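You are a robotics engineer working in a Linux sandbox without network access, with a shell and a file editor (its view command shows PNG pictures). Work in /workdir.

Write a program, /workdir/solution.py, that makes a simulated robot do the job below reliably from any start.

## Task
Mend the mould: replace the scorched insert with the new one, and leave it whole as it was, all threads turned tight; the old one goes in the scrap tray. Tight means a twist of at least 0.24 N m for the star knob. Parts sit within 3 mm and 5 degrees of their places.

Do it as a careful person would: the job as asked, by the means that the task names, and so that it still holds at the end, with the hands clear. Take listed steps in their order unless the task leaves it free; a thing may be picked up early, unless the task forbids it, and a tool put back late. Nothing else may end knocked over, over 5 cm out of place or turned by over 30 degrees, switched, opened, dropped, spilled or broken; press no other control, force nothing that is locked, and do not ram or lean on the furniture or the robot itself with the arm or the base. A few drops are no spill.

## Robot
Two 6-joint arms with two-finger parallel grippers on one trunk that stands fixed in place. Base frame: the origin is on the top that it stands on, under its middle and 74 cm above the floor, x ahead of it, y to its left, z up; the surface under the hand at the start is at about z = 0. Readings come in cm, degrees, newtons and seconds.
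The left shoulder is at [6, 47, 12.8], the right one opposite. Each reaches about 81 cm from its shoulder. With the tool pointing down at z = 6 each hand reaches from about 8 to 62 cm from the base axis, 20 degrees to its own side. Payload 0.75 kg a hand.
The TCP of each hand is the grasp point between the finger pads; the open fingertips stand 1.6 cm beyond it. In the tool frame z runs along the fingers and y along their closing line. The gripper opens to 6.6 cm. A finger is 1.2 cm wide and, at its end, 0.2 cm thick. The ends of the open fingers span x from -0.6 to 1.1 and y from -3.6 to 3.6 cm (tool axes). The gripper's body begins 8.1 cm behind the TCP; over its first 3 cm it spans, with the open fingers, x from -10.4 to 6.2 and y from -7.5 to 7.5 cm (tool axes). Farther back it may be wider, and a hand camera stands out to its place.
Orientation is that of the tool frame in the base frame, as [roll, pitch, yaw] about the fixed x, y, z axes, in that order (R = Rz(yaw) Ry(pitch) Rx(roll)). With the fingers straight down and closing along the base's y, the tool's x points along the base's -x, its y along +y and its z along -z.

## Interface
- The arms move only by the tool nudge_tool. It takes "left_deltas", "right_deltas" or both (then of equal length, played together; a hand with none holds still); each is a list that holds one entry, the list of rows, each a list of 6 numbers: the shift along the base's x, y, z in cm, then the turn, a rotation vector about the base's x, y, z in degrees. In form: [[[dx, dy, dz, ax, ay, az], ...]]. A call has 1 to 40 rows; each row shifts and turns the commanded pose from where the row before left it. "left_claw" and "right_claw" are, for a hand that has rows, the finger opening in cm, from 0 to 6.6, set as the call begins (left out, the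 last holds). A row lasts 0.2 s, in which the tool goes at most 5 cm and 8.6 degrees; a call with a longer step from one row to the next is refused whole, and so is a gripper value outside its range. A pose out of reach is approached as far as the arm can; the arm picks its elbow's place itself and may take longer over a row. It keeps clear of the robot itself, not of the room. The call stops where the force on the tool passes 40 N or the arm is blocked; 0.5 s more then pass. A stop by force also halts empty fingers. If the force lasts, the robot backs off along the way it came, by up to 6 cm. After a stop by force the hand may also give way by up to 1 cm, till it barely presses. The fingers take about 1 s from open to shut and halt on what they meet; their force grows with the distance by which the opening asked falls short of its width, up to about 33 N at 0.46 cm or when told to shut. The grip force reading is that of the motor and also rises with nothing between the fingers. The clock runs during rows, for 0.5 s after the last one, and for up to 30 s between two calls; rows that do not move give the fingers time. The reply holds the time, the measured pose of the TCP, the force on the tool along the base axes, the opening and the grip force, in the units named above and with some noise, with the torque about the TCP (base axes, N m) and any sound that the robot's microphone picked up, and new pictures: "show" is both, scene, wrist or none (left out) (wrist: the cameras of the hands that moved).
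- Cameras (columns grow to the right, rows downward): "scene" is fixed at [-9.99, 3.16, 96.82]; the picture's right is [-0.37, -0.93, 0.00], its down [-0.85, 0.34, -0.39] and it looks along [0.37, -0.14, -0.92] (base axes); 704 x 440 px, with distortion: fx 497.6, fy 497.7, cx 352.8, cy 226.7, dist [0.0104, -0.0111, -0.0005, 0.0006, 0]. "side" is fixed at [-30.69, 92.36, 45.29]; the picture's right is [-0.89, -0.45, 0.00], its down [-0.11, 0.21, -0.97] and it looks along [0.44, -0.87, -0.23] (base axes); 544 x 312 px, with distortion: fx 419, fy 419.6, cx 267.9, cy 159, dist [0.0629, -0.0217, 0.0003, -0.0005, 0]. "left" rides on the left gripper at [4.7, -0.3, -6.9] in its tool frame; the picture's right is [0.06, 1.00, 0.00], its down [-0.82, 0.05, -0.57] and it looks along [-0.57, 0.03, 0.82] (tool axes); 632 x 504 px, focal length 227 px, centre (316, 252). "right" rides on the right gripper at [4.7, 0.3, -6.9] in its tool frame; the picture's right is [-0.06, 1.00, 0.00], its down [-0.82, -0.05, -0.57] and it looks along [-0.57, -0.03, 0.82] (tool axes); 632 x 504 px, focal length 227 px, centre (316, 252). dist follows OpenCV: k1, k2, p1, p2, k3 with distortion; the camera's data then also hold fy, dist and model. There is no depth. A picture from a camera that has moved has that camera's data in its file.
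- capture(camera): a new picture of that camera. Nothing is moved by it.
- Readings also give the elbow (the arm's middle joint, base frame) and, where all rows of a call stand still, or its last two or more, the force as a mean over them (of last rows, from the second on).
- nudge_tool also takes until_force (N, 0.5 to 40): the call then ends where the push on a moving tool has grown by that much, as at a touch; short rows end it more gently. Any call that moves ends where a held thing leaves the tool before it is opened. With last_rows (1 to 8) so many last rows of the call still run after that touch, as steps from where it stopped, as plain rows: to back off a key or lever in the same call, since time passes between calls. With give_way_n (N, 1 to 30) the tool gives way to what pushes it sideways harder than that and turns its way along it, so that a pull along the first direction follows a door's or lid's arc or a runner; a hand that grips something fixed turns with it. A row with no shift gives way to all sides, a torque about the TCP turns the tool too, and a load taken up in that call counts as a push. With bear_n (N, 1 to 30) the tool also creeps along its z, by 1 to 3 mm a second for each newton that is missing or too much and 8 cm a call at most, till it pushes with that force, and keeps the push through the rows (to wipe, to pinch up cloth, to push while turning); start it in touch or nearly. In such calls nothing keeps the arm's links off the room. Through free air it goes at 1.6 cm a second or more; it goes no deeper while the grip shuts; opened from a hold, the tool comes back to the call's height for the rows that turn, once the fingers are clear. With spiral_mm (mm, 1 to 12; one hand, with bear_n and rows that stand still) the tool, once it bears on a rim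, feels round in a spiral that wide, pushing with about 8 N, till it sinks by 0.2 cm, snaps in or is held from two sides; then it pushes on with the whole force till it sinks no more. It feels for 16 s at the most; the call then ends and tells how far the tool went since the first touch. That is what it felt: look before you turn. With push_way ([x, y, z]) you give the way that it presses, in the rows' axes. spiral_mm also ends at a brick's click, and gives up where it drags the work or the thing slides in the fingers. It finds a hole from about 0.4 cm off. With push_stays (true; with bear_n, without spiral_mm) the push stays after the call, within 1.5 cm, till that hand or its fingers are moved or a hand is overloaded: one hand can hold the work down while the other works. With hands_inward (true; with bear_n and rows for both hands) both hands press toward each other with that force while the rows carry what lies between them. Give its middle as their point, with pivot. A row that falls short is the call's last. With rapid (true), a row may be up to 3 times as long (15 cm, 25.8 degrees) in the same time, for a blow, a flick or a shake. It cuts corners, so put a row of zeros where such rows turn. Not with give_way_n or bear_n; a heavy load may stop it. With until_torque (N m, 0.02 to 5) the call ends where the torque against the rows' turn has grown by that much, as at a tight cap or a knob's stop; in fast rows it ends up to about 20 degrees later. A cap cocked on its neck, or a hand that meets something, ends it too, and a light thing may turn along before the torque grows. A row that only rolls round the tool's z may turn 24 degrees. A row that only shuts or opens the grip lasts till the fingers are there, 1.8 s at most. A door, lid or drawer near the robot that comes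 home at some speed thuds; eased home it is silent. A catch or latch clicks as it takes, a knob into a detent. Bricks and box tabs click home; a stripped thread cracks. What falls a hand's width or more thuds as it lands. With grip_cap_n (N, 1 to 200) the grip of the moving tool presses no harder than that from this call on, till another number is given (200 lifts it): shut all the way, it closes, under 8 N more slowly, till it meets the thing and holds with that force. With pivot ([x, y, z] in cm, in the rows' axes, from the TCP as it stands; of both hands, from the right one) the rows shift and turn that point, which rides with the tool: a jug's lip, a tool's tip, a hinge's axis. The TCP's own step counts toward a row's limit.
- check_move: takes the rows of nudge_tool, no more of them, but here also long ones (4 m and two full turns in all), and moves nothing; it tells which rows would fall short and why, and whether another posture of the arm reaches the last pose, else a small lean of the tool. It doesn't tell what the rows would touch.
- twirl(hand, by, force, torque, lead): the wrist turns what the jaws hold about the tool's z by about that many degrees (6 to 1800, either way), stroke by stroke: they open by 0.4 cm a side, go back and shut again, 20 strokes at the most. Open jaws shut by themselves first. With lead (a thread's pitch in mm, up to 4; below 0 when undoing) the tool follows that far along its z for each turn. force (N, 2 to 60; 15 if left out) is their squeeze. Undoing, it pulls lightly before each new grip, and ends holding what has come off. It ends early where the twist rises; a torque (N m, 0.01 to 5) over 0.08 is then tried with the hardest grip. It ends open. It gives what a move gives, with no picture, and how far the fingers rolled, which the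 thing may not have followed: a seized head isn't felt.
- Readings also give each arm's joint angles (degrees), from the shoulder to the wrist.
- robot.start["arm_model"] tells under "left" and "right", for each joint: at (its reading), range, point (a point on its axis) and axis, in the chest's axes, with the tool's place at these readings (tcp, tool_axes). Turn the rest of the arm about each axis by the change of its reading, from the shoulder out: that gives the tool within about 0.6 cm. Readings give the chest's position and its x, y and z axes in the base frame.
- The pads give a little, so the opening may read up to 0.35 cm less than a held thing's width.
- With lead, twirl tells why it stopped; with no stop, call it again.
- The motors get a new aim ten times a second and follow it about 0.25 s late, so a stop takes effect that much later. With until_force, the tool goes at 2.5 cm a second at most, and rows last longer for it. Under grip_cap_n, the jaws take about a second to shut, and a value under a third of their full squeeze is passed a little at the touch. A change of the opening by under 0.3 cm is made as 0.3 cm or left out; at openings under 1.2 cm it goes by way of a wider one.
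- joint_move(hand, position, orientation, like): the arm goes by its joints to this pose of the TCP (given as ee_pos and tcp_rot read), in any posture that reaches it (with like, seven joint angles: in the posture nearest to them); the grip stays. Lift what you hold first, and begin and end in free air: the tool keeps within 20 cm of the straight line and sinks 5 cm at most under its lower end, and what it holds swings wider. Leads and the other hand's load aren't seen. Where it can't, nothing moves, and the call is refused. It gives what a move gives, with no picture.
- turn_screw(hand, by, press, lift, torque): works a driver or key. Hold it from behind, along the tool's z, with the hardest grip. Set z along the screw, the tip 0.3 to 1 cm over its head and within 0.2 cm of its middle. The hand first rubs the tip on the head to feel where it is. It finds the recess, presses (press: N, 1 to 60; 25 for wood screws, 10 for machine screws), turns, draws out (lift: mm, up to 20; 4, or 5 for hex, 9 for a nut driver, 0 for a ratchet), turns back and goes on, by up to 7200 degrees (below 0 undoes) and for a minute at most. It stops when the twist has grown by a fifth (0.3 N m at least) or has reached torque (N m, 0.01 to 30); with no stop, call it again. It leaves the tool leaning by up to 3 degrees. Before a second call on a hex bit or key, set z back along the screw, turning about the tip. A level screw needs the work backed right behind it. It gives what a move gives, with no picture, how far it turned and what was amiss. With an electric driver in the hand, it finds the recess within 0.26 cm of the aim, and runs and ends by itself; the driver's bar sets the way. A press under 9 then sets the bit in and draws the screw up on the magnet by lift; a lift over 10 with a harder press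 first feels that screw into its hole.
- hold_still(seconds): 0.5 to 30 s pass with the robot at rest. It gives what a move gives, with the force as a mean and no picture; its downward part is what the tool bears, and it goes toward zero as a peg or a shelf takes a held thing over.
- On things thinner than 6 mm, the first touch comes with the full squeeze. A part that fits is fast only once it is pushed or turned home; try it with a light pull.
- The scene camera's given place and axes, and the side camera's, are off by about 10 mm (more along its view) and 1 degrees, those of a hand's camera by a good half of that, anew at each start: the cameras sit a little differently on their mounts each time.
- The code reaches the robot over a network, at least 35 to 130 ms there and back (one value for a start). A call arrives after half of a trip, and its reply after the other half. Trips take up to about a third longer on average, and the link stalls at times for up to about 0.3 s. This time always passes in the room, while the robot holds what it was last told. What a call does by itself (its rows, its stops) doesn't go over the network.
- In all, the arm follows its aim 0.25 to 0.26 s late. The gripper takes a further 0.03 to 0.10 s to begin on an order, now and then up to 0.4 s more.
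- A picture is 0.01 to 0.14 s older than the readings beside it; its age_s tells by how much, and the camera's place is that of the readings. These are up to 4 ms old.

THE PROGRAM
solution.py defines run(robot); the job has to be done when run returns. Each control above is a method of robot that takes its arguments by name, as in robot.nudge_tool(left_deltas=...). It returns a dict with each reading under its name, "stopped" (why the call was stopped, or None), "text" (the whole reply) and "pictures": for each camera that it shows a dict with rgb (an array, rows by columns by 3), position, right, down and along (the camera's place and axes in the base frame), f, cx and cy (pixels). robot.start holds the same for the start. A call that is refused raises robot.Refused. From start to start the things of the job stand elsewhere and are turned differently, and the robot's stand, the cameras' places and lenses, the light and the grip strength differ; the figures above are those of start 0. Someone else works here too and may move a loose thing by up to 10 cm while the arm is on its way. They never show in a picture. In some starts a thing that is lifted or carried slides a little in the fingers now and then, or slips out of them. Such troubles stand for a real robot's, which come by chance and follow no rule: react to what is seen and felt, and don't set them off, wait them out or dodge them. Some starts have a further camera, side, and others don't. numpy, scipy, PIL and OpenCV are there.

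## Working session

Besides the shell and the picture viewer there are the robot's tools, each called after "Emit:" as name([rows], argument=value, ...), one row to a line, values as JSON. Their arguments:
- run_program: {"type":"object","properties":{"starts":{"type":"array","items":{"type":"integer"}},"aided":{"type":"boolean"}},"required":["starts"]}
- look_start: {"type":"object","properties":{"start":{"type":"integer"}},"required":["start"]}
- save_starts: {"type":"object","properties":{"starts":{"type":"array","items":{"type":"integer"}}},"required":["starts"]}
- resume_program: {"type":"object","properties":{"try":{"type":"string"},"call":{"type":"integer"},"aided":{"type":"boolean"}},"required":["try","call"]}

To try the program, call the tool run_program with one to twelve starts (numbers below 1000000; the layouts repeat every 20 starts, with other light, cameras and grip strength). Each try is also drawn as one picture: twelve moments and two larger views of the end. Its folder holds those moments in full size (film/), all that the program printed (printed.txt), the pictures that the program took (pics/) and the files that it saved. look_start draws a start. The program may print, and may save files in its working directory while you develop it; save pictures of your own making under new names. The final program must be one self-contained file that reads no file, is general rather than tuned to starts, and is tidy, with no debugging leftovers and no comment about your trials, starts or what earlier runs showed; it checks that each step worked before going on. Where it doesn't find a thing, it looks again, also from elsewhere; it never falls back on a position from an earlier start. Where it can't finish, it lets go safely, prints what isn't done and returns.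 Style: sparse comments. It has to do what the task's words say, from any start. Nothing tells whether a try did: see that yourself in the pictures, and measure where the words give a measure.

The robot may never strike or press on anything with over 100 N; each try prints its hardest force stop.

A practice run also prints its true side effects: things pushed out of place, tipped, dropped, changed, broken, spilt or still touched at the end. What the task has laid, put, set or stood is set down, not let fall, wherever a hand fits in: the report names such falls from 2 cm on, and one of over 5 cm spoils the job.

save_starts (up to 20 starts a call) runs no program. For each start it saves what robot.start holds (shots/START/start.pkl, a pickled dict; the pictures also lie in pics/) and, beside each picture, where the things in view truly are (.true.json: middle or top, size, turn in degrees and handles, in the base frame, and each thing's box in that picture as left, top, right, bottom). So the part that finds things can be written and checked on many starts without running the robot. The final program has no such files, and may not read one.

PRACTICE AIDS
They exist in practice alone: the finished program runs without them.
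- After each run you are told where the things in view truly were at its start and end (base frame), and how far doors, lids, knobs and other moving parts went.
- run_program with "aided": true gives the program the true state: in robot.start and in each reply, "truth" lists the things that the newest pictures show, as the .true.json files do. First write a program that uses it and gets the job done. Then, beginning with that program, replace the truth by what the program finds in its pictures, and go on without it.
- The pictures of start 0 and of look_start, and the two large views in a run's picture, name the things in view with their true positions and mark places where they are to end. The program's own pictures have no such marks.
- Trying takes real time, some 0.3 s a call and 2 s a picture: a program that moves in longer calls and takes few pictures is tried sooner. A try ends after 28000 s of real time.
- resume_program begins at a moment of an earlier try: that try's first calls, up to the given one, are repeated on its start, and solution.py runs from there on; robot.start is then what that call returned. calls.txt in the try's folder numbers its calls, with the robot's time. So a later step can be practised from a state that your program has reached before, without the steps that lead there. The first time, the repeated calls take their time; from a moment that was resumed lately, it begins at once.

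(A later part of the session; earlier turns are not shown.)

```bash
cd /workdir; d=$(ls -d runs/* | tail -1); echo $d; cut -c1-420 $d/log.txt
```

```text
runs/006_start0
mount [ 5.46 -0.32 -7.85] 0.53
mount [ 3.89  0.11 -6.62] 0.53
loc right [ 0.21 -0.33  0.2   0.14  1.84  1.75] 0.41 329 pose [ 0.55 -7.7  13.85]
loc right [ 0.1  -0.31  0.22 -0.03  1.69  1.59] 0.36 291 pose [-0.06 -7.19 10.5 ]
settle right [ 0.06 -0.21 -1.    0.05 -0.07 -0.18]
settle right [-0.02  0.02  0.   -0.02 -0.02  0.12]
loc right [ 0.09 -0.34  0.21  0.17  1.48  1.64] 0.35 347 pose [ 0.01 -7.46  9.46]
settle right [ 0.    0.17 -1.8  -0.13  0.13  0.37]
settle right [0.01 0.18 0.05 0.04 0.03 0.17]
settle right [ 0.02  0.12  0.22  0.44 -0.08  0.16]
settle right [-0.01 -0.25 -0.05 -0.23  0.18 -0.13]
settle right [ 0.   -0.1  -0.18 -0.38 -0.08 -0.13]
settle right [ 0.09  0.26  0.2   0.39  0.06 -0.04]
settle right [ 0.03  0.12  0.08  0.19 -0.29 -0.14]
settle right [ 0.08 -0.13 -0.04 -0.29 -0.13 -0.13]
settle right [-0.07 -0.05  0.01 -0.09  0.22 -0.13]
loc right [-0.   -0.32  0.19  0.09  1.13  1.56] 0.35 287 pose [-0.02 -7.34  7.45]
before grip pose [-0.02 -7.34  7.45] yaw 59.85 tilt 0.57 w 4.40 F [0.5  0.78 1.8 ] [0.13, -0.05, 0.05] 0.10 None 47.50
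grip pose [ 0.02 -7.38  7.43] yaw 59.75 tilt 0.57 w 3.12 F [0.19 0.1  2.52] [0.02, -0.01, 0.06] 16.00 None 50.20
loc right [-0.01 -0.32  0.18  0.08  0.94  1.62] 0.37 265 pose [ 0.01 -7.38  7.42]
   T insert [14.7, -15.0, 1.2] 101.00 0 [0.0, 2.4] {}
   T mould top plate [21.0, -1.0, 5.6] -90.00 0 [3.8, 7.5] {}
   T star knob [21.0, 6.4, 6.3] -90.00 0 [5.2, 7.5] {}
   T star knob [21.0, -8.4, 6.3] -90.00 0 [5.2, 7.5] {}
   T mould bolster [21.0, -1.0, 3.1] -90.00 0 [0.0, 6.1] {}
   fingers rolled: -360.0 | strokes: 6
twirl pose [-0.15 -7.31  6.94] yaw 145.11 tilt 1.62 w 6.56 F [-0.14 -0.04  1.72] [-0.14, 0.08, 0.02] 0.20 None 134.60
   T star knob [21.0, 6.4, 6.3] -90.00 0 [5.2, 7.5] {}
   T star knob [21.0, -8.4, 6.5] -102.00 0 [5.3, 7.6] {}
   fingers rolled: -115.0 | strokes: 4
twirl pose [ 0.15 -7.26  6.98] yaw -112.58 tilt 2.80 w 6.56 F [ 0.17 -2.57  0.05] [0.0, -0.05, 0.05] 0.10 None 212.40
   T star knob [21.0, 6.4, 6.3] -90.00 0 [5.2, 7.5] {}
   T star knob [21.0, -8.4, 6.5] 7.00 0 [5.3, 7.6] {}
   fingers rolled: -341.0 | strokes: 4
twirl pose [ 0.1  -7.22  7.03] yaw -111.53 tilt 3.66 w 6.60 F [-0.65 -3.31 -1.11] [0.14, -0.02, 0.03] 0.10 None 286.10
   T star knob [21.0, 6.4, 6.3] -90.00 0 [5.2, 7.5] {}
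   T star knob [21.0, -8.4, 6.6] -20.00 0 [5.5, 7.8] {}
   fingers rolled: -316.0 | strokes: 5
twirl pose [-0.07 -7.36  7.57] yaw -136.08 tilt 4.21 w 6.60 F [-0.12 -0.82 -0.74] [0.13, 0.0, 0.0] 0.10 None 353.50
   T star knob [21.0, 6.4, 6.3] -90.00 0 [5.2, 7.5] {}
   T star knob [21.0, -8.4, 6.7] -70.00 0 [5.6, 7.9] {}
   fingers rolled: -360.0 | strokes: 3
twirl pose [-0.11 -7.44  7.61] yaw -137.66 tilt 4.46 w 4.72 F [-1.24 -3.3  -1.44] [0.18, -0.03, -0.02] 0.10 None 388.40
   T star knob [21.0, 6.4, 6.3] -90.00 0 [5.2, 7.5] {}
   T star knob [21.0, -8.4, 6.8] -71.00 0 [5.7, 8.0] {}
   fingers rolled: -360.0 | strokes: 3
twirl pose [-0.01 -7.36  7.79] yaw -138.46 tilt 4.47 w 4.72 F [-0.96 -3.59 -1.05] [0.17, -0.01, 0.0] 0.00 None 422.70
   T star knob [21.0, 6.4, 6.3] -90.00 0 [5.2, 7.5] {}
   T star knob [21.0, -8.4, 7.0] -72.00 0 [5.8, 8.1] {}
```

```bash
cd /workdir; ls; ls dev runs; cat dev/core.py
```

```text
dev
m1.png
m2.png
pics
runs
shots
solution.py
start0
dev:
__pycache__
a1.py
a2.py
b1.pkl
b1.py
b2.pkl
b2.py
b3.pkl
b3.py
core.py
dbg.py
exp.py
f0.py
f1.pkl
f1.py
fl0.pkl
kin.py
mont.py
plot.py
vis0.py

runs:
002_start0
003_start0
003_start14
003_start17
003_start2
003_start5
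003_start9
005_start0
005_start2
006_start0
import cv2
import numpy as np
from scipy.spatial import ConvexHull
from scipy.spatial.transform import Rotation

inv = np.linalg.inv
norm = np.linalg.norm


def note(*words):
    pass


# ---------------------------------------------------------------- poses (cm, degrees)

def rot(vector):
    return Rotation.from_rotvec(vector, degrees=True).as_matrix()


def turn_of(R):
    return Rotation.from_matrix(R).as_rotvec(degrees=True)


def frame(p=(0, 0, 0), R=None):
    T = np.eye(4)
    T[:3, 3] = p
    if R is not None:
        T[:3, :3] = R
    return T


def twist(x):
    return frame(x[:3], rot(x[3:]))


def untwist(T):
    return np.r_[T[:3, 3], turn_of(T[:3, :3])]


def upright(x, y, z=0.0, yaw=0.0):
    return frame([x, y, z], rot([0, 0, yaw]))


def hand_down(p, yaw, lean=0.0):
    """Fingers down; at yaw 0 they close along y and the camera looks ahead."""
    return frame(p, rot([0, 0, yaw]) @ rot([0, 180 + lean, 0]))


def apply(T, points):
    return np.asarray(points, float) @ T[:3, :3].T + T[:3, 3]


def shifted(T, by):
    return frame(T[:3, 3] + by, T[:3, :3])


def gap(A, B):
    """Shift and turn, in base axes, that take pose A to pose B."""
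    return np.r_[B[:3, 3] - A[:3, 3], turn_of(B[:3, :3] @ A[:3, :3].T)]


def moved(T, x):
    return frame(T[:3, 3] + x[:3], rot(x[3:]) @ T[:3, :3])


def yaw_of(T):
    return np.degrees(np.arctan2(-T[0, 1], T[1, 1]))


def tilt_of(T):
    return np.degrees(np.arccos(np.clip(abs(T[2, 2]), 0, 1)))


def wrap(angle, period=360.0):
    return (angle + period / 2) % period - period / 2


# ---------------------------------------------------------------- shapes

class Prism:
    """An outline drawn up from z0 to z1."""

    def __init__(self, outline, z0, z1, smooth=False, step=0.3):
        self.outline, self.z0, self.z1, self.smooth, self.step = np.array(outline, float), z0, z1, smooth, step
        self.corners = np.vstack([np.c_[self.outline, np.full(len(outline), z)] for z in (z0, z1)])
        self.planes = planes_of(self.corners)

    def edges(self, eye):
        """Points and directions of the edges that face the eye."""
        a = self.outline
        along = np.roll(a, -1, 0) - a
        length = norm(along, axis=1)
        along = along / length[:, None]
        offset = ((eye[:2] - a) * np.c_[along[:, 1], -along[:, 0]]).sum(1)
        front = offset > 0
        span = np.arctan2(eye[2] - self.z0, offset) - np.arctan2(eye[2] - self.z1, offset)
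        wide = front & (span > 0.014)
        count = np.maximum(1, (length / self.step).astype(int))
        side = np.repeat(np.arange(len(a)), count)
        share = (np.arange(len(side)) - np.repeat(np.cumsum(count) - count, count) + 0.5) / count[side]
        xy = a[side] + along[side] * (length[side] * share)[:, None]
        flat = np.c_[along[side], np.zeros(len(side))]
        top = front[side] | (eye[2] > self.z1)
        foot = wide[side] | (eye[2] < self.z0)
        points = [np.c_[xy, np.full(len(xy), self.z1)][top], np.c_[xy, np.full(len(xy), self.z0)][foot]]
        ways = [flat[top], flat[foot]]
        posts = (front != np.roll(front, 1)) if self.smooth else (wide | np.roll(wide, 1))
        n = max(1, int((self.z1 - self.z0) / self.step))
        for corner in a[posts]:
            points.append(np.c_[np.tile(corner, (n, 1)), self.z0 + (np.arange(n) + 0.5) / n * (self.z1 - self.z0)])
            ways.append(np.tile([0, 0, 1.0], (n, 1)))
        return np.vstack(points), np.vstack(ways)


def planes_of(corners):
    return np.unique(np.round(ConvexHull(corners).equations, 6), axis=0)


def box(x, y, z0, z1, at=(0, 0), step=0.3):
    return Prism(np.array([[-1, -1], [1, -1], [1, 1], [-1, 1]]) * [x / 2, y / 2] + at, z0, z1, step=step)


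def disc(radius, z0, z1, at=(0, 0), n=24, lobe=0.0):
    a = np.arange(n) * 2 * np.pi / n
    r = radius + lobe * np.cos(6 * a)
    return Prism(np.c_[r * np.cos(a), r * np.sin(a)] + at, z0, z1, smooth=True)


def hidden(points, eye, planes, grow):
    """Which points have the convex body, grown by a margin, between them and the eye."""
    start = planes[:, :3] @ eye + planes[:, 3] - grow
    slope = (points - eye) @ planes[:, :3].T
    with np.errstate(divide='ignore', invalid='ignore'):
        t = -start / slope
    return np.where(slope < 0, t, 0).max(1).clip(0) < np.where(slope > 0, t, 1).min(1).clip(None, 1)


# Silhouette edges of one finger, from its inner face outward: ends, samples, bright side.
FINGER_EDGES = [
    ([0.643, 0.009, 1.568], [-0.117, -0.003, 1.545], 4, 1),
    ([0.855, 0.225, 1.390], [1.620, 1.880, -2.399], 14, -1),
    ([-0.255, 0.035, 1.274], [-2.513, 0.649, -4.921], 20, 1),
    ([0.508, 0.428, -1.894], [0.950, 0.616, -4.114], 8, 1),
    ([0.952, 0.615, -4.273], [1.596, 0.698, -4.968], 8, 1),
    ([-0.291, 1.238, -1.586], [-0.935, 2.001, -3.193], 8, -1),
    ([0.593, 0.762, -5.567], [1.699, 0.781, -5.562], 8, -1),
]
FINGER_BODY = np.array([[0.8, 0, 1.6], [-0.25, 0, 1.6], [0.8, 0.2, 1.6], [-0.25, 0.2, 1.6], [1.65, 1.95, -2.4],
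                        [-1.5, 2, -3], [-2.6, 0.55, -5], [1.2, 0.45, -5], [1.9, 4.2, -4.4], [-2, 4.2, -4.4],
                        [1.9, 4.2, -7], [-2.6, 0.6, -7]])


# ---------------------------------------------------------------- pictures

class View:
    """A picture with its camera pose and the bodies that may hide things in it."""

    def __init__(self, picture):
        self.rgb, self.f = picture['rgb'], picture['f']
        self.centre = np.array([picture['cx'], picture['cy']]) - 0.5
        self.size = np.array(self.rgb.shape[1::-1])
        axes = np.array([picture['right'], picture['down'], picture['along']]).T
        self.pose = frame(picture['position'], Rotation.from_matrix(axes).as_matrix())
        self.blocks = []
        colour = cv2.GaussianBlur(self.rgb.astype(np.float32), (0, 0), 0.7)
        r, g, b = colour.transpose(2, 0, 1)
        light = colour.mean(2) + 25
        self.features = np.dstack([np.log(light), (b - r) / light, (g - (r + b) / 2) / light])

    def pixels(self, local):
        return local[..., :2] / np.maximum(local[..., 2:], 0.1) * self.f + self.centre

    def project(self, points):
        return self.pixels(apply(inv(self.pose), points))

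    def rays(self, uv):
        uv = np.asarray(uv, float)
        return np.concatenate([(uv - self.centre) / self.f, np.ones(uv.shape[:-1] + (1,))], -1) @ self.pose[:3, :3].T

    def on_level(self, uv, z):
        ray, eye = self.rays(uv), self.pose[:3, 3]
        return eye + ray * ((z - eye[2]) / np.minimum(ray[..., 2:], -1e-3))

    def sees(self, points, blocks=(), margin=5):
        """Which base-frame points lie in the picture with nothing known before them."""
        local = apply(inv(self.pose), points)
        uv = self.pixels(local)
        ok = (local[:, 2] > 2) & (uv > margin).all(1) & (uv < self.size - 1 - margin).all(1)
        for T, planes in list(self.blocks) + list(blocks):
            back = inv(T)
            ok[ok] = ~hidden(apply(back, points[ok]), apply(back, self.pose[:3, 3]), planes, 0.12)
        return ok

    def across(self, uv, normal, reach):
        """Change of the features along each normal, in half-pixel steps."""
        d = np.arange(-reach - 1, reach + 1.01, 0.5)
        tangent = np.c_[-normal[:, 1], normal[:, 0]]
        total = 0
        for k in (-1.5, 0, 1.5):
            at = ((uv + k * tangent)[:, None] + d[None, :, None] * normal[:, None]).astype(np.float32)
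            total = total + cv2.remap(self.features, at[..., 0], at[..., 1], cv2.INTER_LINEAR,
                                      borderMode=cv2.BORDER_REPLICATE)
        return d[2:-2], (total[:, 3:-1] - total[:, 1:-3]) / 3


def blocks_of(shape, T):
    return [(T, prism.planes) for prism in shape]


def seen_edges(view, shape, T, blocks):
    eye = apply(inv(T), view.pose[:3, 3])
    edges = [prism.edges(eye) for prism in shape]
    points, ways = (np.vstack(part) for part in zip(*edges))
    owner = np.repeat(np.arange(len(shape)), [len(e[0]) for e in edges])
    ok = view.sees(apply(T, points), blocks)
    for k, prism in enumerate(shape):
        if prism.z1 > prism.z0 + 0.02:
            test = ok & (owner != k)
            ok[test] = ~hidden(points[test], eye, prism.planes, -0.01)
    return points[ok], ways[ok]


def edge_normals(project, points, ways):
    uv = project(points)
    tangent = project(points + 0.01 * ways) - uv
    tangent /= norm(tangent, axis=1)[:, None] + 1e-12
    return uv, np.c_[tangent[:, 1], -tangent[:, 0]]


def nearest_peak(d, change, sigma):
    strength = (change / (change + 0.06)) ** 2
    peak = np.zeros_like(strength)
    peak[:, 1:-1] = (change[:, 1:-1] >= change[:, 2:]) & (change[:, 1:-1] > change[:, :-2])
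    score = peak * strength * np.exp(-0.5 * (d / sigma) ** 2)
    k, i = np.clip(score.argmax(1), 1, len(d) - 2), np.arange(len(change))
    a, b, c = change[i, k - 1], change[i, k], change[i, k + 1]
    return d[k] + 0.25 * np.clip((c - a) / np.maximum(2 * b - a - c, 1e-6), -1, 1), strength[i, k] * (score[i, k] > 0)


def robust_step(J, offset, weight, sigma, prior, x):
    step = np.zeros(len(x))
    for _ in range(6):
        w = weight / (1 + ((offset - J @ step) / (0.5 * sigma)) ** 2) / sigma ** 2
        H = J.T @ (J * w[:, None]) + prior
        step = np.linalg.solve(H, J.T @ (w * offset) - prior @ x)
    return step, float((weight * (abs(offset - J @ step) < 1)).mean())


class Fit:
    def __init__(self, pose, match=0.0, count=0, cost=0.0):
        self.pose, self.match, self.count, self.cost = pose, match, count, cost


def fit_shape(view, shape, guess, spread, blocks=(), start=None, about=None, sigmas=(5, 3.5, 2.5, 1.5, 1, 1)):
    """Lay the shape's edges on those of the picture. Spread holds in the axes and at the origin of `about`."""
    about = guess if about is None else about
    rest, to_camera = inv(about) @ guess, inv(view.pose) @ about
    x = np.zeros(6) if start is None else untwist(inv(about) @ start @ inv(rest))
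    prior = np.diag(np.array(spread, float) ** -2)
    for sigma in sigmas:
        points, ways = seen_edges(view, shape, about @ twist(x) @ rest, blocks)
        if len(points) < 12:
            return Fit(guess)
        T = to_camera @ twist(x) @ rest
        uv, normal = edge_normals(lambda P: view.pixels(apply(T, P)), points, ways)
        d, change = view.across(uv, normal, int(2.5 * sigma + 1))
        offset, weight = nearest_peak(d, norm(change, axis=2), sigma)
        J = np.array([((view.pixels(apply(to_camera @ twist(x + 1e-3 * e) @ rest, points)) - uv) * normal).sum(1)
                      for e in np.eye(6)]).T * 1e3
        step, match = robust_step(J, offset, weight, sigma, prior, x)
        x = x + step
    return Fit(about @ twist(x) @ rest, match, len(points), float(x @ prior @ x))


def edge_maps(view, pad):
    """Blurred edge strength for twelve directions of the edge's normal."""
    if getattr(view, 'maps', (None,))[0] != pad:
        f = cv2.GaussianBlur(view.features, (0, 0), 1.2)
        gx, gy = cv2.Sobel(f, -1, 1, 0) / 8, cv2.Sobel(f, -1, 0, 1) / 8
        xx, xy, yy = (gx * gx).sum(2), (gx * gy).sum(2), (gy * gy).sum(2)
        size = [np.sqrt(np.maximum(xx * c * c + 2 * xy * c * s + yy * s * s, 0))
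                for c, s in ((np.float32(np.cos(a)), np.float32(np.sin(a))) for a in np.arange(12) * np.pi / 12)]
        pure = [np.maximum(size[k] - size[k - 6], 0) for k in range(12)]
        view.maps = pad, [np.pad(cv2.GaussianBlur(g / (g + 0.03), (0, 0), 1.5), pad) for g in pure]
    return view.maps[1]


def slide_shape(view, shape, poses, reach, blocks=()):
    """Slide each pose across the picture to its best place; best first."""
    pad, found = 60, []
    maps, reach = edge_maps(view, pad), min(int(reach), pad)
    for T in poses:
        points, ways = seen_edges(view, shape, T, blocks)
        if len(points) < 12:
            continue
        uv, normal = edge_normals(lambda P: view.project(apply(T, P)), points, ways)
        bins = np.round(np.arctan2(normal[:, 1], normal[:, 0]) / np.pi * 12).astype(int) % 12
        corner = np.round(uv).astype(int) + pad - reach
        score = sum(maps[k][v:v + 2 * reach + 1, u:u + 2 * reach + 1] for (u, v), k in zip(corner, bins)) / len(bins)
        v, u = np.unravel_index(score.argmax(), score.shape)
        depth = np.median(apply(inv(view.pose) @ T, points)[:, 2])
        found.append((score.max(), shifted(T, view.pose[:3, :2] @ [u - reach, v - reach] * depth / view.f)))
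    return [T for _, T in sorted(found, key=lambda item: -item[0])]


def fit_mount(views, nominal):
    """The hand camera's true place in the tool frame, from the open fingers' outlines."""
    spread = np.array([0.6, 0.5, 0.6, 0.3, 0.3, 0.3])
    share = np.concatenate([(np.arange(n) + 0.5) / n for _, _, n, _ in FINGER_EDGES])
    a, b, _, bright = (np.repeat(part, [e[2] for e in FINGER_EDGES], 0) for part in zip(*FINGER_EDGES))
    mirror = np.array([1, -1, 1])
    ways = np.vstack([(b - a) * mirror, b - a])

    def outline(view):
        points = a + share[:, None] * (b - a) + [0, view.opening / 2, 0]
        return np.vstack([points * mirror, points])

    def normals(view, x):
        uv, normal = edge_normals(lambda P: view.pixels(apply(inv(moved(nominal, x)), P)), outline(view), ways)
        return uv, normal * np.r_[bright, -bright][:, None]

    view = views[0]
    light = cv2.GaussianBlur(view.features[..., 0], (0, 0), 2.5)
    grid = np.mgrid[-1.8:1.9:0.2, -1.6:1.7:0.2, -1.8:1.9:0.3].reshape(3, -1).T
    uv = view.pixels((outline(view) - nominal[:3, 3] - grid[:, None]) @ nominal[:3, :3])
    normal = normals(view, np.zeros(6))[1]
    out, into = (np.clip(uv + k * normal, 0, view.size - 1).astype(int) for k in (4, -4))
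    contrast = np.clip(light[out[..., 1], out[..., 0]] - light[into[..., 1], into[..., 0]], -0.3, 0.3).mean(1)
    x = np.r_[grid[contrast.argmax()], 0, 0, 0]
    for sigma in (6, 4, 3, 2, 1.5, 1, 1):
        J, offset, weight = [], [], []
        for view in views:
            uv, normal = normals(view, x)
            d, change = view.across(uv, normal, int(2.5 * sigma + 1))
            at, strength = nearest_peak(d, 0.5 * np.maximum(change[..., 0], 0), sigma)
            J.append(np.array([((normals(view, x + 1e-3 * e)[0] - uv) * normal).sum(1) for e in np.eye(6)]).T * 1e3)
            offset.append(at)
            weight.append(strength * ((uv > 4) & (uv < view.size - 5)).all(1))
        step, match = robust_step(np.vstack(J), np.concatenate(offset), np.concatenate(weight), sigma,
                                  np.diag(spread ** -2), x)
        x = x + step
    return moved(nominal, x), match


# ---------------------------------------------------------------- arms

class Chain:
    """Kinematics of one arm."""
    JOINTS = [0, 1, 3, 4, 5, 6]

    def __init__(self, model, chest):
        self.zero = np.array(model['at'])[self.JOINTS]
        self.limits = np.array(model['range'])[self.JOINTS]
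        self.points = apply(chest, np.array(model['point'])[self.JOINTS])
        axes = np.array(model['axis'])[self.JOINTS] @ chest[:3, :3].T
        self.axes = axes / norm(axes, axis=1)[:, None]
        self.tool = chest @ frame(model['tcp'], Rotation.from_matrix(np.array(model['tool_axes']).T).as_matrix())

    def forward(self, q):
        T, axes, points = np.eye(4), [], []
        for axis, point, R in zip(self.axes, self.points, rot(self.axes * (q - self.zero)[:, None])):
            axes.append(T[:3, :3] @ axis)
            points.append(apply(T, point))
            T = T @ frame(point - R @ point, R)
        T = T @ self.tool
        return T, np.c_[np.radians(np.cross(axes, T[:3, 3] - np.array(points))), axes].T

    def solve(self, goal, q):
        """Joint angles for the pose, near q; None if it is out of reach."""
        for _ in range(60):
            T, J = self.forward(q)
            miss = gap(T, goal)
            if abs(miss).max() < 2e-3:
                return q
            step = J.T @ np.linalg.solve(J @ J.T + 1e-5 * np.eye(6), miss)
            q = q + step * min(1, 15 / abs(step).max())
        return None


class Arm:
    """One arm. `read` is what its motors tell, `pose` where the hand truly is."""

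    def __init__(self, robot, name):
        start = robot.start
        self.robot, self.name, self.side = robot, name, 1 if name == 'left' else -1
        self.chain = Chain(start['arm_model'][name], frame(start['chest position'], np.array(start['chest axes']).T))
        self.error = np.zeros(6)
        self.take(start)
        self.command = self.read
        self.aimed = self.q
        self.play = np.array([0.25, 1.9, 0.55, 0.15, 0.4, 0.3])
        self.lag_up, self.lag_down = -self.play / 2, self.play / 2
        s = self.side
        axes = np.array([[0.06 * s, 0.998, 0], [-0.8165, 0.049 * s, -0.5753], [-0.5742, 0.0345 * s, 0.818]]).T
        self.mount = frame([4.7, -0.3 * s, -6.87], Rotation.from_matrix(axes).as_matrix())

    def take(self, reply):
        value = lambda key: reply[self.name + '_' + key]
        self.reply = reply
        self.read = frame(value('ee_pos'), Rotation.from_euler('xyz', value('tcp_rot'), degrees=True).as_matrix())
        angles = np.array(value('joint angles'))[Chain.JOINTS]
        exact = self.chain.solve(self.read, angles)
        self.q = angles if exact is None else exact
        self.opening = value('gripper_width')
        self.force = np.array(reply.get(self.name + '_mean force', value('contact_force')))
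        return reply

    @property
    def pose(self):
        return moved(self.read, self.error)

    def reading_for(self, pose):
        return frame(pose[:3, 3] - self.error[:3], rot(-self.error[3:]) @ pose[:3, :3])

    def view_of(self, picture):
        view = View(picture)
        view.opening, view.tool = self.opening, self.pose
        view.pose = self.pose @ self.mount
        body = FINGER_BODY + [0, self.opening / 2, 0]
        view.blocks = [(self.pose, planes_of(body * [1, s, 1])) for s in (1, -1)]
        return view

    def look(self):
        reply = self.robot.nudge_tool(show='wrist', **{self.name + '_deltas': [[[0.0] * 6]]})
        return self.view_of(self.take(reply)['pictures'][self.name])

    def play_rows(self, poses, still=1, claw=None, **options):
        """Command the poses in turn."""
        rows = []
        for pose in poses:
            step = gap(self.command, pose)
            n = int(max(norm(step[:3]) / 4.8, norm(step[3:]) / 8.3)) + 1
            rows += [list(map(float, step / n))] * n
            self.command = pose
        rows += [[0.0] * 6] * still
        if claw is not None:
            options[self.name + '_claw'] = float(claw)
        for k in range(0, len(rows), 40):
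            self.take(self.robot.nudge_tool(**{self.name + '_deltas': [rows[k:k + 40]]}, **options))
            if self.reply['stopped']:
                note('stopped', self.reply['stopped'])
                self.command, self.aimed = self.read, self.q
                return False
        return True

    def go(self, *goals, speed=2.0, free=True, **options):
        """Move in straight lines through true poses, taking up each joint's play on the way."""
        q, here, before = self.q, self.read, self.q
        lag, poses = self.q - self.aimed, []
        for goal in map(self.reading_for, goals):
            way = gap(here, goal)
            n = int(max(norm(way[:3]) / speed, norm(way[3:]) / 7.5)) + 1
            for k in range(1, n + 1):
                after = self.chain.solve(moved(here, way * k / n), q)
                if after is None:
                    raise ValueError('out of reach')
                last, q = after - q, after
                lag = lag + np.clip(abs(last) / 0.1, 0, 1) * (np.where(last > 0, self.lag_up, self.lag_down) - lag)
                poses.append(self.chain.forward(q - lag)[0])
            here = goal
        self.aimed = q - lag
        done = self.play_rows(poses, **options)
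        if done and free:
            self.learn_play(self.q - before, last)
        return done

    def learn_play(self, travel, last):
        lag = self.q - self.aimed
        far = abs(travel).max() > 6
        for j in range(6):
            way = np.sign(last[j]) if far and abs(last[j]) > 0.15 else np.sign(travel[j]) * (abs(travel[j]) > 0.2)
            near, other = (self.lag_up, self.lag_down) if way > 0 else (self.lag_down, self.lag_up)
            if way:
                change = (1.0 if j == 1 else 0.5) * (lag[j] - near[j])
                near[j] += change
                other[j] += change * (far or j != 1)
        self.lag_up, self.lag_down = np.minimum(self.lag_up, lag), np.maximum(self.lag_down, lag)
        excess = np.maximum(self.lag_down - self.lag_up - self.play * [1.3, 1.7, 1.3, 1.3, 1.3, 1.3], 0)
        at_top = lag > (self.lag_up + self.lag_down) / 2
        self.lag_up, self.lag_down = self.lag_up + excess * at_top, self.lag_down - excess * ~at_top

    def settle(self, goal, across=0.06, height=0.12, angle=0.8, tries=12):
        """Correct until the hand rests within the limits; the joints stick and slip."""
        for k in range(tries + 1):
            miss = gap(self.pose, goal)
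            note('settle', self.name, miss)
            ease = 1 + max(0, k - 5) / 6
            if norm(miss[:2]) < across * ease and abs(miss[2]) < height * ease and norm(miss[3:]) < angle * ease:
                return True
            if k < tries:
                self.go(goal)
        return False

    def claw(self, opening, rows=6, **options):
        self.play_rows([], still=rows, claw=opening, **options)
        return self.opening
```

```bash
cd /workdir; cat dev/exp.py; echo ------; cat dev/dbg.py; echo ------; cat solution.py; echo -----; cat dev/mont.py
```

```text
import core,dbg
from core import *
BOL=[box(9,19,0,2.6)];PL=[box(5.6,18.4,3.8,5.2),disc(1.2,5.2,7.5)]
class Ex:
    def __init__(s,robot,M):
        s.note=core.note=dbg.logger();s.robot=robot;s.M=M;s.L=Arm(robot,'left');s.R=Arm(robot,'right');s.n=0
    def calib(s,a):
        a.go(hand_down([22,a.side*33,22],0));a.go(hand_down([14,a.side*28,12],-a.side*40));v=[a.look()];a.claw(5.2);v.append(a.look());a.claw(6.6)
        a.mount,m=fit_mount(v,a.mount);s.note('mount',a.mount[:3,3],m);a.go(hand_down([22,a.side*30,18],0))
    def loc(s,a,shape,first=False,blocks=()):
        v=a.look()
        st=slide_shape(v,shape,[s.M@twist(np.array([0,0,0,0,0,y])) for y in (-4,0,4)],45)[:3] if first else [None]
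        f=max((fit_shape(v,shape,s.M,[1,1,1,4,4,4] if first else [.2,.2,.2,.7,.7,.7],blocks,start=t,about=frame(a.pose[:3,3])) for t in st),key=lambda f:f.match)
        true=s.M@inv(f.pose)@a.pose;a.error=gap(a.read,true);s.note('loc',a.name,a.error,f.match,f.count,'pose',a.pose[:3,3]-s.M[:3,3]);return v
    def truth(s,r,names=('star knob','mould top plate','scorched insert','insert','mould bolster')):
        for t in r.get('truth',[]):
            if t['name'] in names: s.note('   T',t['name'],t['centre'],t['yaw'],t['tilt'],t['foot_top_z'],{k:v for k,v in t.items() if k not in('name','centre','yaw','tilt','foot_top_z','size','box')})
    def state(s,a,tag):
        s.note(tag,'pose',a.pose[:3,3]-s.M[:3,3],'yaw',yaw_of(a.pose),'tilt',tilt_of(a.pose),'w',a.opening,'F',a.force,a.reply[a.name+'_moment'],a.reply[a.name+'_grip_force'],a.reply['stopped'],a.reply['time'])
    def extra(s,r):
        s.note('   '+' | '.join(l for l in r['text'].split('\n') if not l.startswith(('left_','right_','chest','time'))))
------
import numpy as np,cv2,pickle,os
from PIL import Image
np.set_printoptions(precision=2,suppress=True,linewidth=200)
def logger(fn='log.txt'):
    f=open(fn,'a')
    def note(*a):
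        print(*[('%.2f'%x if isinstance(x,(float,np.floating)) else x) for x in a],file=f,flush=True)
    return note
def draw(C,view,items,sc=2,blocks=()):
    im=cv2.resize(view.rgb,None,fx=sc,fy=sc,interpolation=cv2.INTER_CUBIC)
    for (shape,T),col in zip(items,[(0,255,0),(255,0,255),(0,255,255),(255,255,0),(255,0,0)]*3):
        P,_=C.seen_edges(view,shape,T,blocks)
        for u in view.project(C.apply(T,P)): cv2.circle(im,tuple(map(int,np.round(((u+.5)*sc-.5)*16))),14,col,-1,cv2.LINE_AA,4)
    return im
def save(im,fn): Image.fromarray(im).save(fn)
def grid(ims,cols):
    ims=list(ims)+[np.zeros_like(ims[0])]*(-len(ims)%cols)
    return np.vstack([np.hstack(ims[k:k+cols]) for k in range(0,len(ims),cols)])
------
import sys;sys.path.insert(0,'/workdir/dev')
from exp import *
def run(robot):
    c=[t['centre'] for t in robot.start['truth'] if t['name']=='mould top plate'][0]
    E=Ex(robot,upright(c[0],c[1]));M=E.M[:3,3]
    for a in (E.L,E.R): E.calib(a)
    a=E.R;k=M+[0,-7.4,0]
    a.go(hand_down(k+[0,0,14],60));E.loc(a,BOL+PL,True)
    a.go(hand_down(k+[0,0,10.5],60));E.loc(a,BOL+PL)
    a.settle(hand_down(k+[0,0,9.5],60));E.loc(a,BOL+PL)
    a.claw(4.4)
    a.settle(hand_down(k+[0,0,7.5],60));E.loc(a,BOL+PL);E.state(a,'before grip')
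    a.claw(0,grip_cap_n=15);E.state(a,'grip');E.loc(a,BOL+PL);E.truth(a.reply)
    for i in range(6):
        r=a.take(robot.twirl(hand='right',by=-360,force=20,lead=-1.25));E.extra(r);E.state(a,'twirl');a.look();E.truth(a.reply,('star knob',))
        if a.opening<3.4: break
-----
import sys
from PIL import Image, ImageDraw
def mont(files,out,cols=3,scale=1.0,crop=None):
    ims=[Image.open(f).convert('RGB') for f in files]
    if crop: ims=[i.crop(crop) for i in ims]
    ims=[i.resize((int(i.width*scale),int(i.height*scale)),Image.BICUBIC) for i in ims]
    w=max(i.width for i in ims);h=max(i.height for i in ims)
    W=Image.new('RGB',(w*cols,h*((len(ims)+cols-1)//cols)))
    for k,i in enumerate(ims):
        ImageDraw.Draw(i).text((4,4),files[k].split('/')[-1],fill=(0,255,0))
        W.paste(i,(w*(k%cols),h*(k//cols)))
    W.save(out)
if __name__=='__main__':
    a=sys.argv[1:]
    cols=int(a[0]);sc=float(a[1]);crop=None
    if ',' in a[2]: crop=tuple(map(int,a[2].split(','))); a=a[1:]
    mont(a[2:],'/workdir/m1.png',cols,sc,crop)
```

```bash
cd /workdir; cat runs/006_start0/log.txt | cut -c1-260; cat runs/006_start0/calls.txt | cut -c1-150 | tail -25; ls runs/006_start0 runs/006_start0/pics
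```

```text
mount [ 5.46 -0.32 -7.85] 0.53
mount [ 3.89  0.11 -6.62] 0.53
loc right [ 0.21 -0.33  0.2   0.14  1.84  1.75] 0.41 329 pose [ 0.55 -7.7  13.85]
loc right [ 0.1  -0.31  0.22 -0.03  1.69  1.59] 0.36 291 pose [-0.06 -7.19 10.5 ]
settle right [ 0.06 -0.21 -1.    0.05 -0.07 -0.18]
settle right [-0.02  0.02  0.   -0.02 -0.02  0.12]
loc right [ 0.09 -0.34  0.21  0.17  1.48  1.64] 0.35 347 pose [ 0.01 -7.46  9.46]
settle right [ 0.    0.17 -1.8  -0.13  0.13  0.37]
settle right [0.01 0.18 0.05 0.04 0.03 0.17]
settle right [ 0.02  0.12  0.22  0.44 -0.08  0.16]
settle right [-0.01 -0.25 -0.05 -0.23  0.18 -0.13]
settle right [ 0.   -0.1  -0.18 -0.38 -0.08 -0.13]
settle right [ 0.09  0.26  0.2   0.39  0.06 -0.04]
settle right [ 0.03  0.12  0.08  0.19 -0.29 -0.14]
settle right [ 0.08 -0.13 -0.04 -0.29 -0.13 -0.13]
settle right [-0.07 -0.05  0.01 -0.09  0.22 -0.13]
loc right [-0.   -0.32  0.19  0.09  1.13  1.56] 0.35 287 pose [-0.02 -7.34  7.45]
before grip pose [-0.02 -7.34  7.45] yaw 59.85 tilt 0.57 w 4.40 F [0.5  0.78 1.8 ] [0.13, -0.05, 0.05] 0.10 None 47.50
grip pose [ 0.02 -7.38  7.43] yaw 59.75 tilt 0.57 w 3.12 F [0.19 0.1  2.52] [0.02, -0.01, 0.06] 16.00 None 50.20
loc right [-0.01 -0.32  0.18  0.08  0.94  1.62] 0.37 265 pose [ 0.01 -7.38  7.42]
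   T insert [14.7, -15.0, 1.2] 101.00 0 [0.0, 2.4] {}
   T mould top plate [21.0, -1.0, 5.6] -90.00 0 [3.8, 7.5] {}
   T star knob [21.0, 6.4, 6.3] -90.00 0 [5.2, 7.5] {}
   T star knob [21.0, -8.4, 6.3] -90.00 0 [5.2, 7.5] {}
   T mould bolster [21.0, -1.0, 3.1] -90.00 0 [0.0, 6.1] {}
   fingers rolled: -360.0 | strokes: 6
twirl pose [-0.15 -7.31  6.94] yaw 145.11 tilt 1.62 w 6.56 F [-0.14 -0.04  1.72] [-0.14, 0.08, 0.02] 0.20 None 134.60
   T star knob [21.0, 6.4, 6.3] -90.00 0 [5.2, 7.5] {}
   T star knob [21.0, -8.4, 6.5] -102.00 0 [5.3, 7.6] {}
   fingers rolled: -115.0 | strokes: 4
twirl pose [ 0.15 -7.26  6.98] yaw -112.58 tilt 2.80 w 6.56 F [ 0.17 -2.57  0.05] [0.0, -0.05, 0.05] 0.10 None 212.40
   T star knob [21.0, 6.4, 6.3] -90.00 0 [5.2, 7.5] {}
   T star knob [21.0, -8.4, 6.5] 7.00 0 [5.3, 7.6] {}
   fingers rolled: -341.0 | strokes: 4
twirl pose [ 0.1  -7.22  7.03] yaw -111.53 tilt 3.66 w 6.60 F [-0.65 -3.31 -1.11] [0.14, -0.02, 0.03] 0.10 None 286.10
   T star knob [21.0, 6.4, 6.3] -90.00 0 [5.2, 7.5] {}
   T star knob [21.0, -8.4, 6.6] -20.00 0 [5.5, 7.8] {}
   fingers rolled: -316.0 | strokes: 5
twirl pose [-0.07 -7.36  7.57] yaw -136.08 tilt 4.21 w 6.60 F [-0.12 -0.82 -0.74] [0.13, 0.0, 0.0] 0.10 None 353.50
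   T star knob [21.0, 6.4, 6.3] -90.00 0 [5.2, 7.5] {}
   T star knob [21.0, -8.4, 6.7] -70.00 0 [5.6, 7.9] {}
   fingers rolled: -360.0 | strokes: 3
twirl pose [-0.11 -7.44  7.61] yaw -137.66 tilt 4.46 w 4.72 F [-1.24 -3.3  -1.44] [0.18, -0.03, -0.02] 0.10 None 388.40
   T star knob [21.0, 6.4, 6.3] -90.00 0 [5.2, 7.5] {}
   T star knob [21.0, -8.4, 6.8] -71.00 0 [5.7, 8.0] {}
   fingers rolled: -360.0 | strokes: 3
twirl pose [-0.01 -7.36  7.79] yaw -138.46 tilt 4.47 w 4.72 F [-0.96 -3.59 -1.05] [0.17, -0.01, 0.0] 0.00 None 422.70
   T star knob [21.0, 6.4, 6.3] -90.00 0 [5.2, 7.5] {}
   T star knob [21.0, -8.4, 7.0] -72.00 0 [5.8, 8.1] {}
20 36.2 s nudge_tool
21 38.5 s nudge_tool
22 39.5 s nudge_tool
23 40.6 s nudge_tool
24 41.6 s nudge_tool
25 42.6 s nudge_tool
26 43.6 s nudge_tool
27 44.7 s nudge_tool
28 45.7 s nudge_tool
29 46.7 s nudge_tool
30 47.5 s nudge_tool
31 50.2 s nudge_tool
32 51.0 s nudge_tool
33 134.6 s twirl
34 135.4 s nudge_tool
35 212.4 s twirl
36 213.2 s nudge_tool
37 286.1 s twirl
38 286.9 s nudge_tool
39 353.5 s twirl
40 354.3 s nudge_tool
41 388.4 s twirl
42 389.2 s nudge_tool
43 422.7 s twirl
44 423.5 s nudge_tool
runs/006_start0:
calls.txt
film
film.png
log.txt
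pics
printed.txt
solution.py

runs/006_start0/pics:
000_left.json
000_left.png
000_right.json
000_right.png
000_scene.json
000_scene.png
000_side.json
000_side.png
004_left.json
004_left.png
006_left.json
006_left.png
013_right.json
013_right.png
016_right.json
016_right.png
021_right.json
021_right.png
024_right.json
024_right.png
026_right.json
026_right.png
038_right.json
038_right.png
041_right.json
041_right.png
044_right.json
044_right.png
047_right.json
047_right.png
050_right.json
050_right.png
053_right.json
053_right.png
056_right.json
056_right.png
059_right.json
059_right.png
```

View /workdir/start0/pics/000_scene.png

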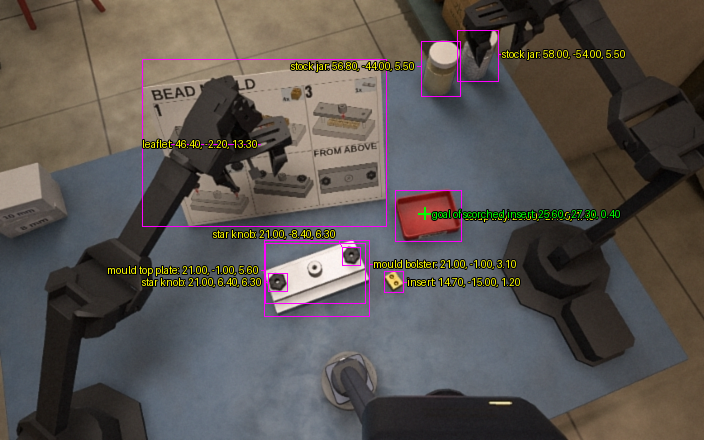

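```bash
cd /workdir; python3 -c "
import json
for t in json.load(open('shots/0/pics/000_scene.true.json')) if isinstance(json.load(open('shots/0/pics/000_scene.true.json')),list) else [json.load(open('shots/0/pics/000_scene.true.json'))]: print(t)
" | cut -c1-3000; ls shots/0/pics
```

```text
{'time_s': 0.0, 'things': [{'name': 'insert', 'centre': [14.7, -15.0, 1.2], 'size': [2.2, 3.0, 2.4], 'yaw': 101.0, 'tilt': 0, 'foot_top_z': [0.0, 2.4], 'box': [384, 271, 403, 292]}, {'name': 'mould top plate', 'centre': [21.0, -1.0, 5.6], 'size': [18.4, 5.6, 3.6], 'yaw': -90.0, 'tilt': 0, 'foot_top_z': [3.8, 7.5], 'box': [265, 243, 365, 303]}, {'name': 'star knob', 'centre': [21.0, 6.4, 6.3], 'size': [3.3, 3.3, 2.3], 'yaw': -90.0, 'tilt': 0, 'foot_top_z': [5.2, 7.5], 'box': [268, 273, 287, 291]}, {'name': 'star knob', 'centre': [21.0, -8.4, 6.3], 'size': [3.3, 3.3, 2.3], 'yaw': -90.0, 'tilt': 0, 'foot_top_z': [5.2, 7.5], 'box': [342, 247, 360, 265]}, {'name': 'scrap tray', 'top': [25.6, -27.3, 0.4], 'size': [10.6, 7.6], 'yaw': -100.0}, {'name': 'leaflet', 'centre': [46.4, -2.2, 13.3], 'size': [42.0, 19.3, 26.5], 'yaw': -102.0, 'tilt': 0, 'foot_top_z': [0.0, 26.5], 'box': [142, 59, 386, 226]}, {'name': 'mould bolster', 'centre': [21.0, -1.0, 3.1], 'size': [19.0, 9.0, 6.1], 'yaw': -90.0, 'tilt': 0, 'foot_top_z': [0.0, 6.1], 'box': [264, 240, 369, 316]}, {'name': 'stock jar', 'centre': [56.8, -44.0, 5.5], 'size': [7.2, 7.2, 11.0], 'yaw': 130.0, 'tilt': 0, 'foot_top_z': [0.0, 11.0], 'box': [421, 41, 460, 96]}, {'name': 'stock jar', 'centre': [58.0, -54.0, 5.5], 'size': [7.2, 7.2, 11.0], 'yaw': 90.0, 'tilt': 0, 'foot_top_z': [0.0, 11.0], 'box': [457, 30, 498, 81]}, {'name': 'scrap tray', 'centre': [25.6, -27.3, 1.4], 'size': [12.0, 9.0, 2.8], 'yaw': -100.0, 'tilt': 0, 'foot_top_z': [0.0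, 2.8], 'box': [395, 190, 461, 241]}]}
000_left.json
000_left.png
000_left.true.json
000_right.json
000_right.png
000_right.true.json
000_scene.json
000_scene.png
000_scene.true.json
000_side.json
000_side.png
000_side.true.json
```

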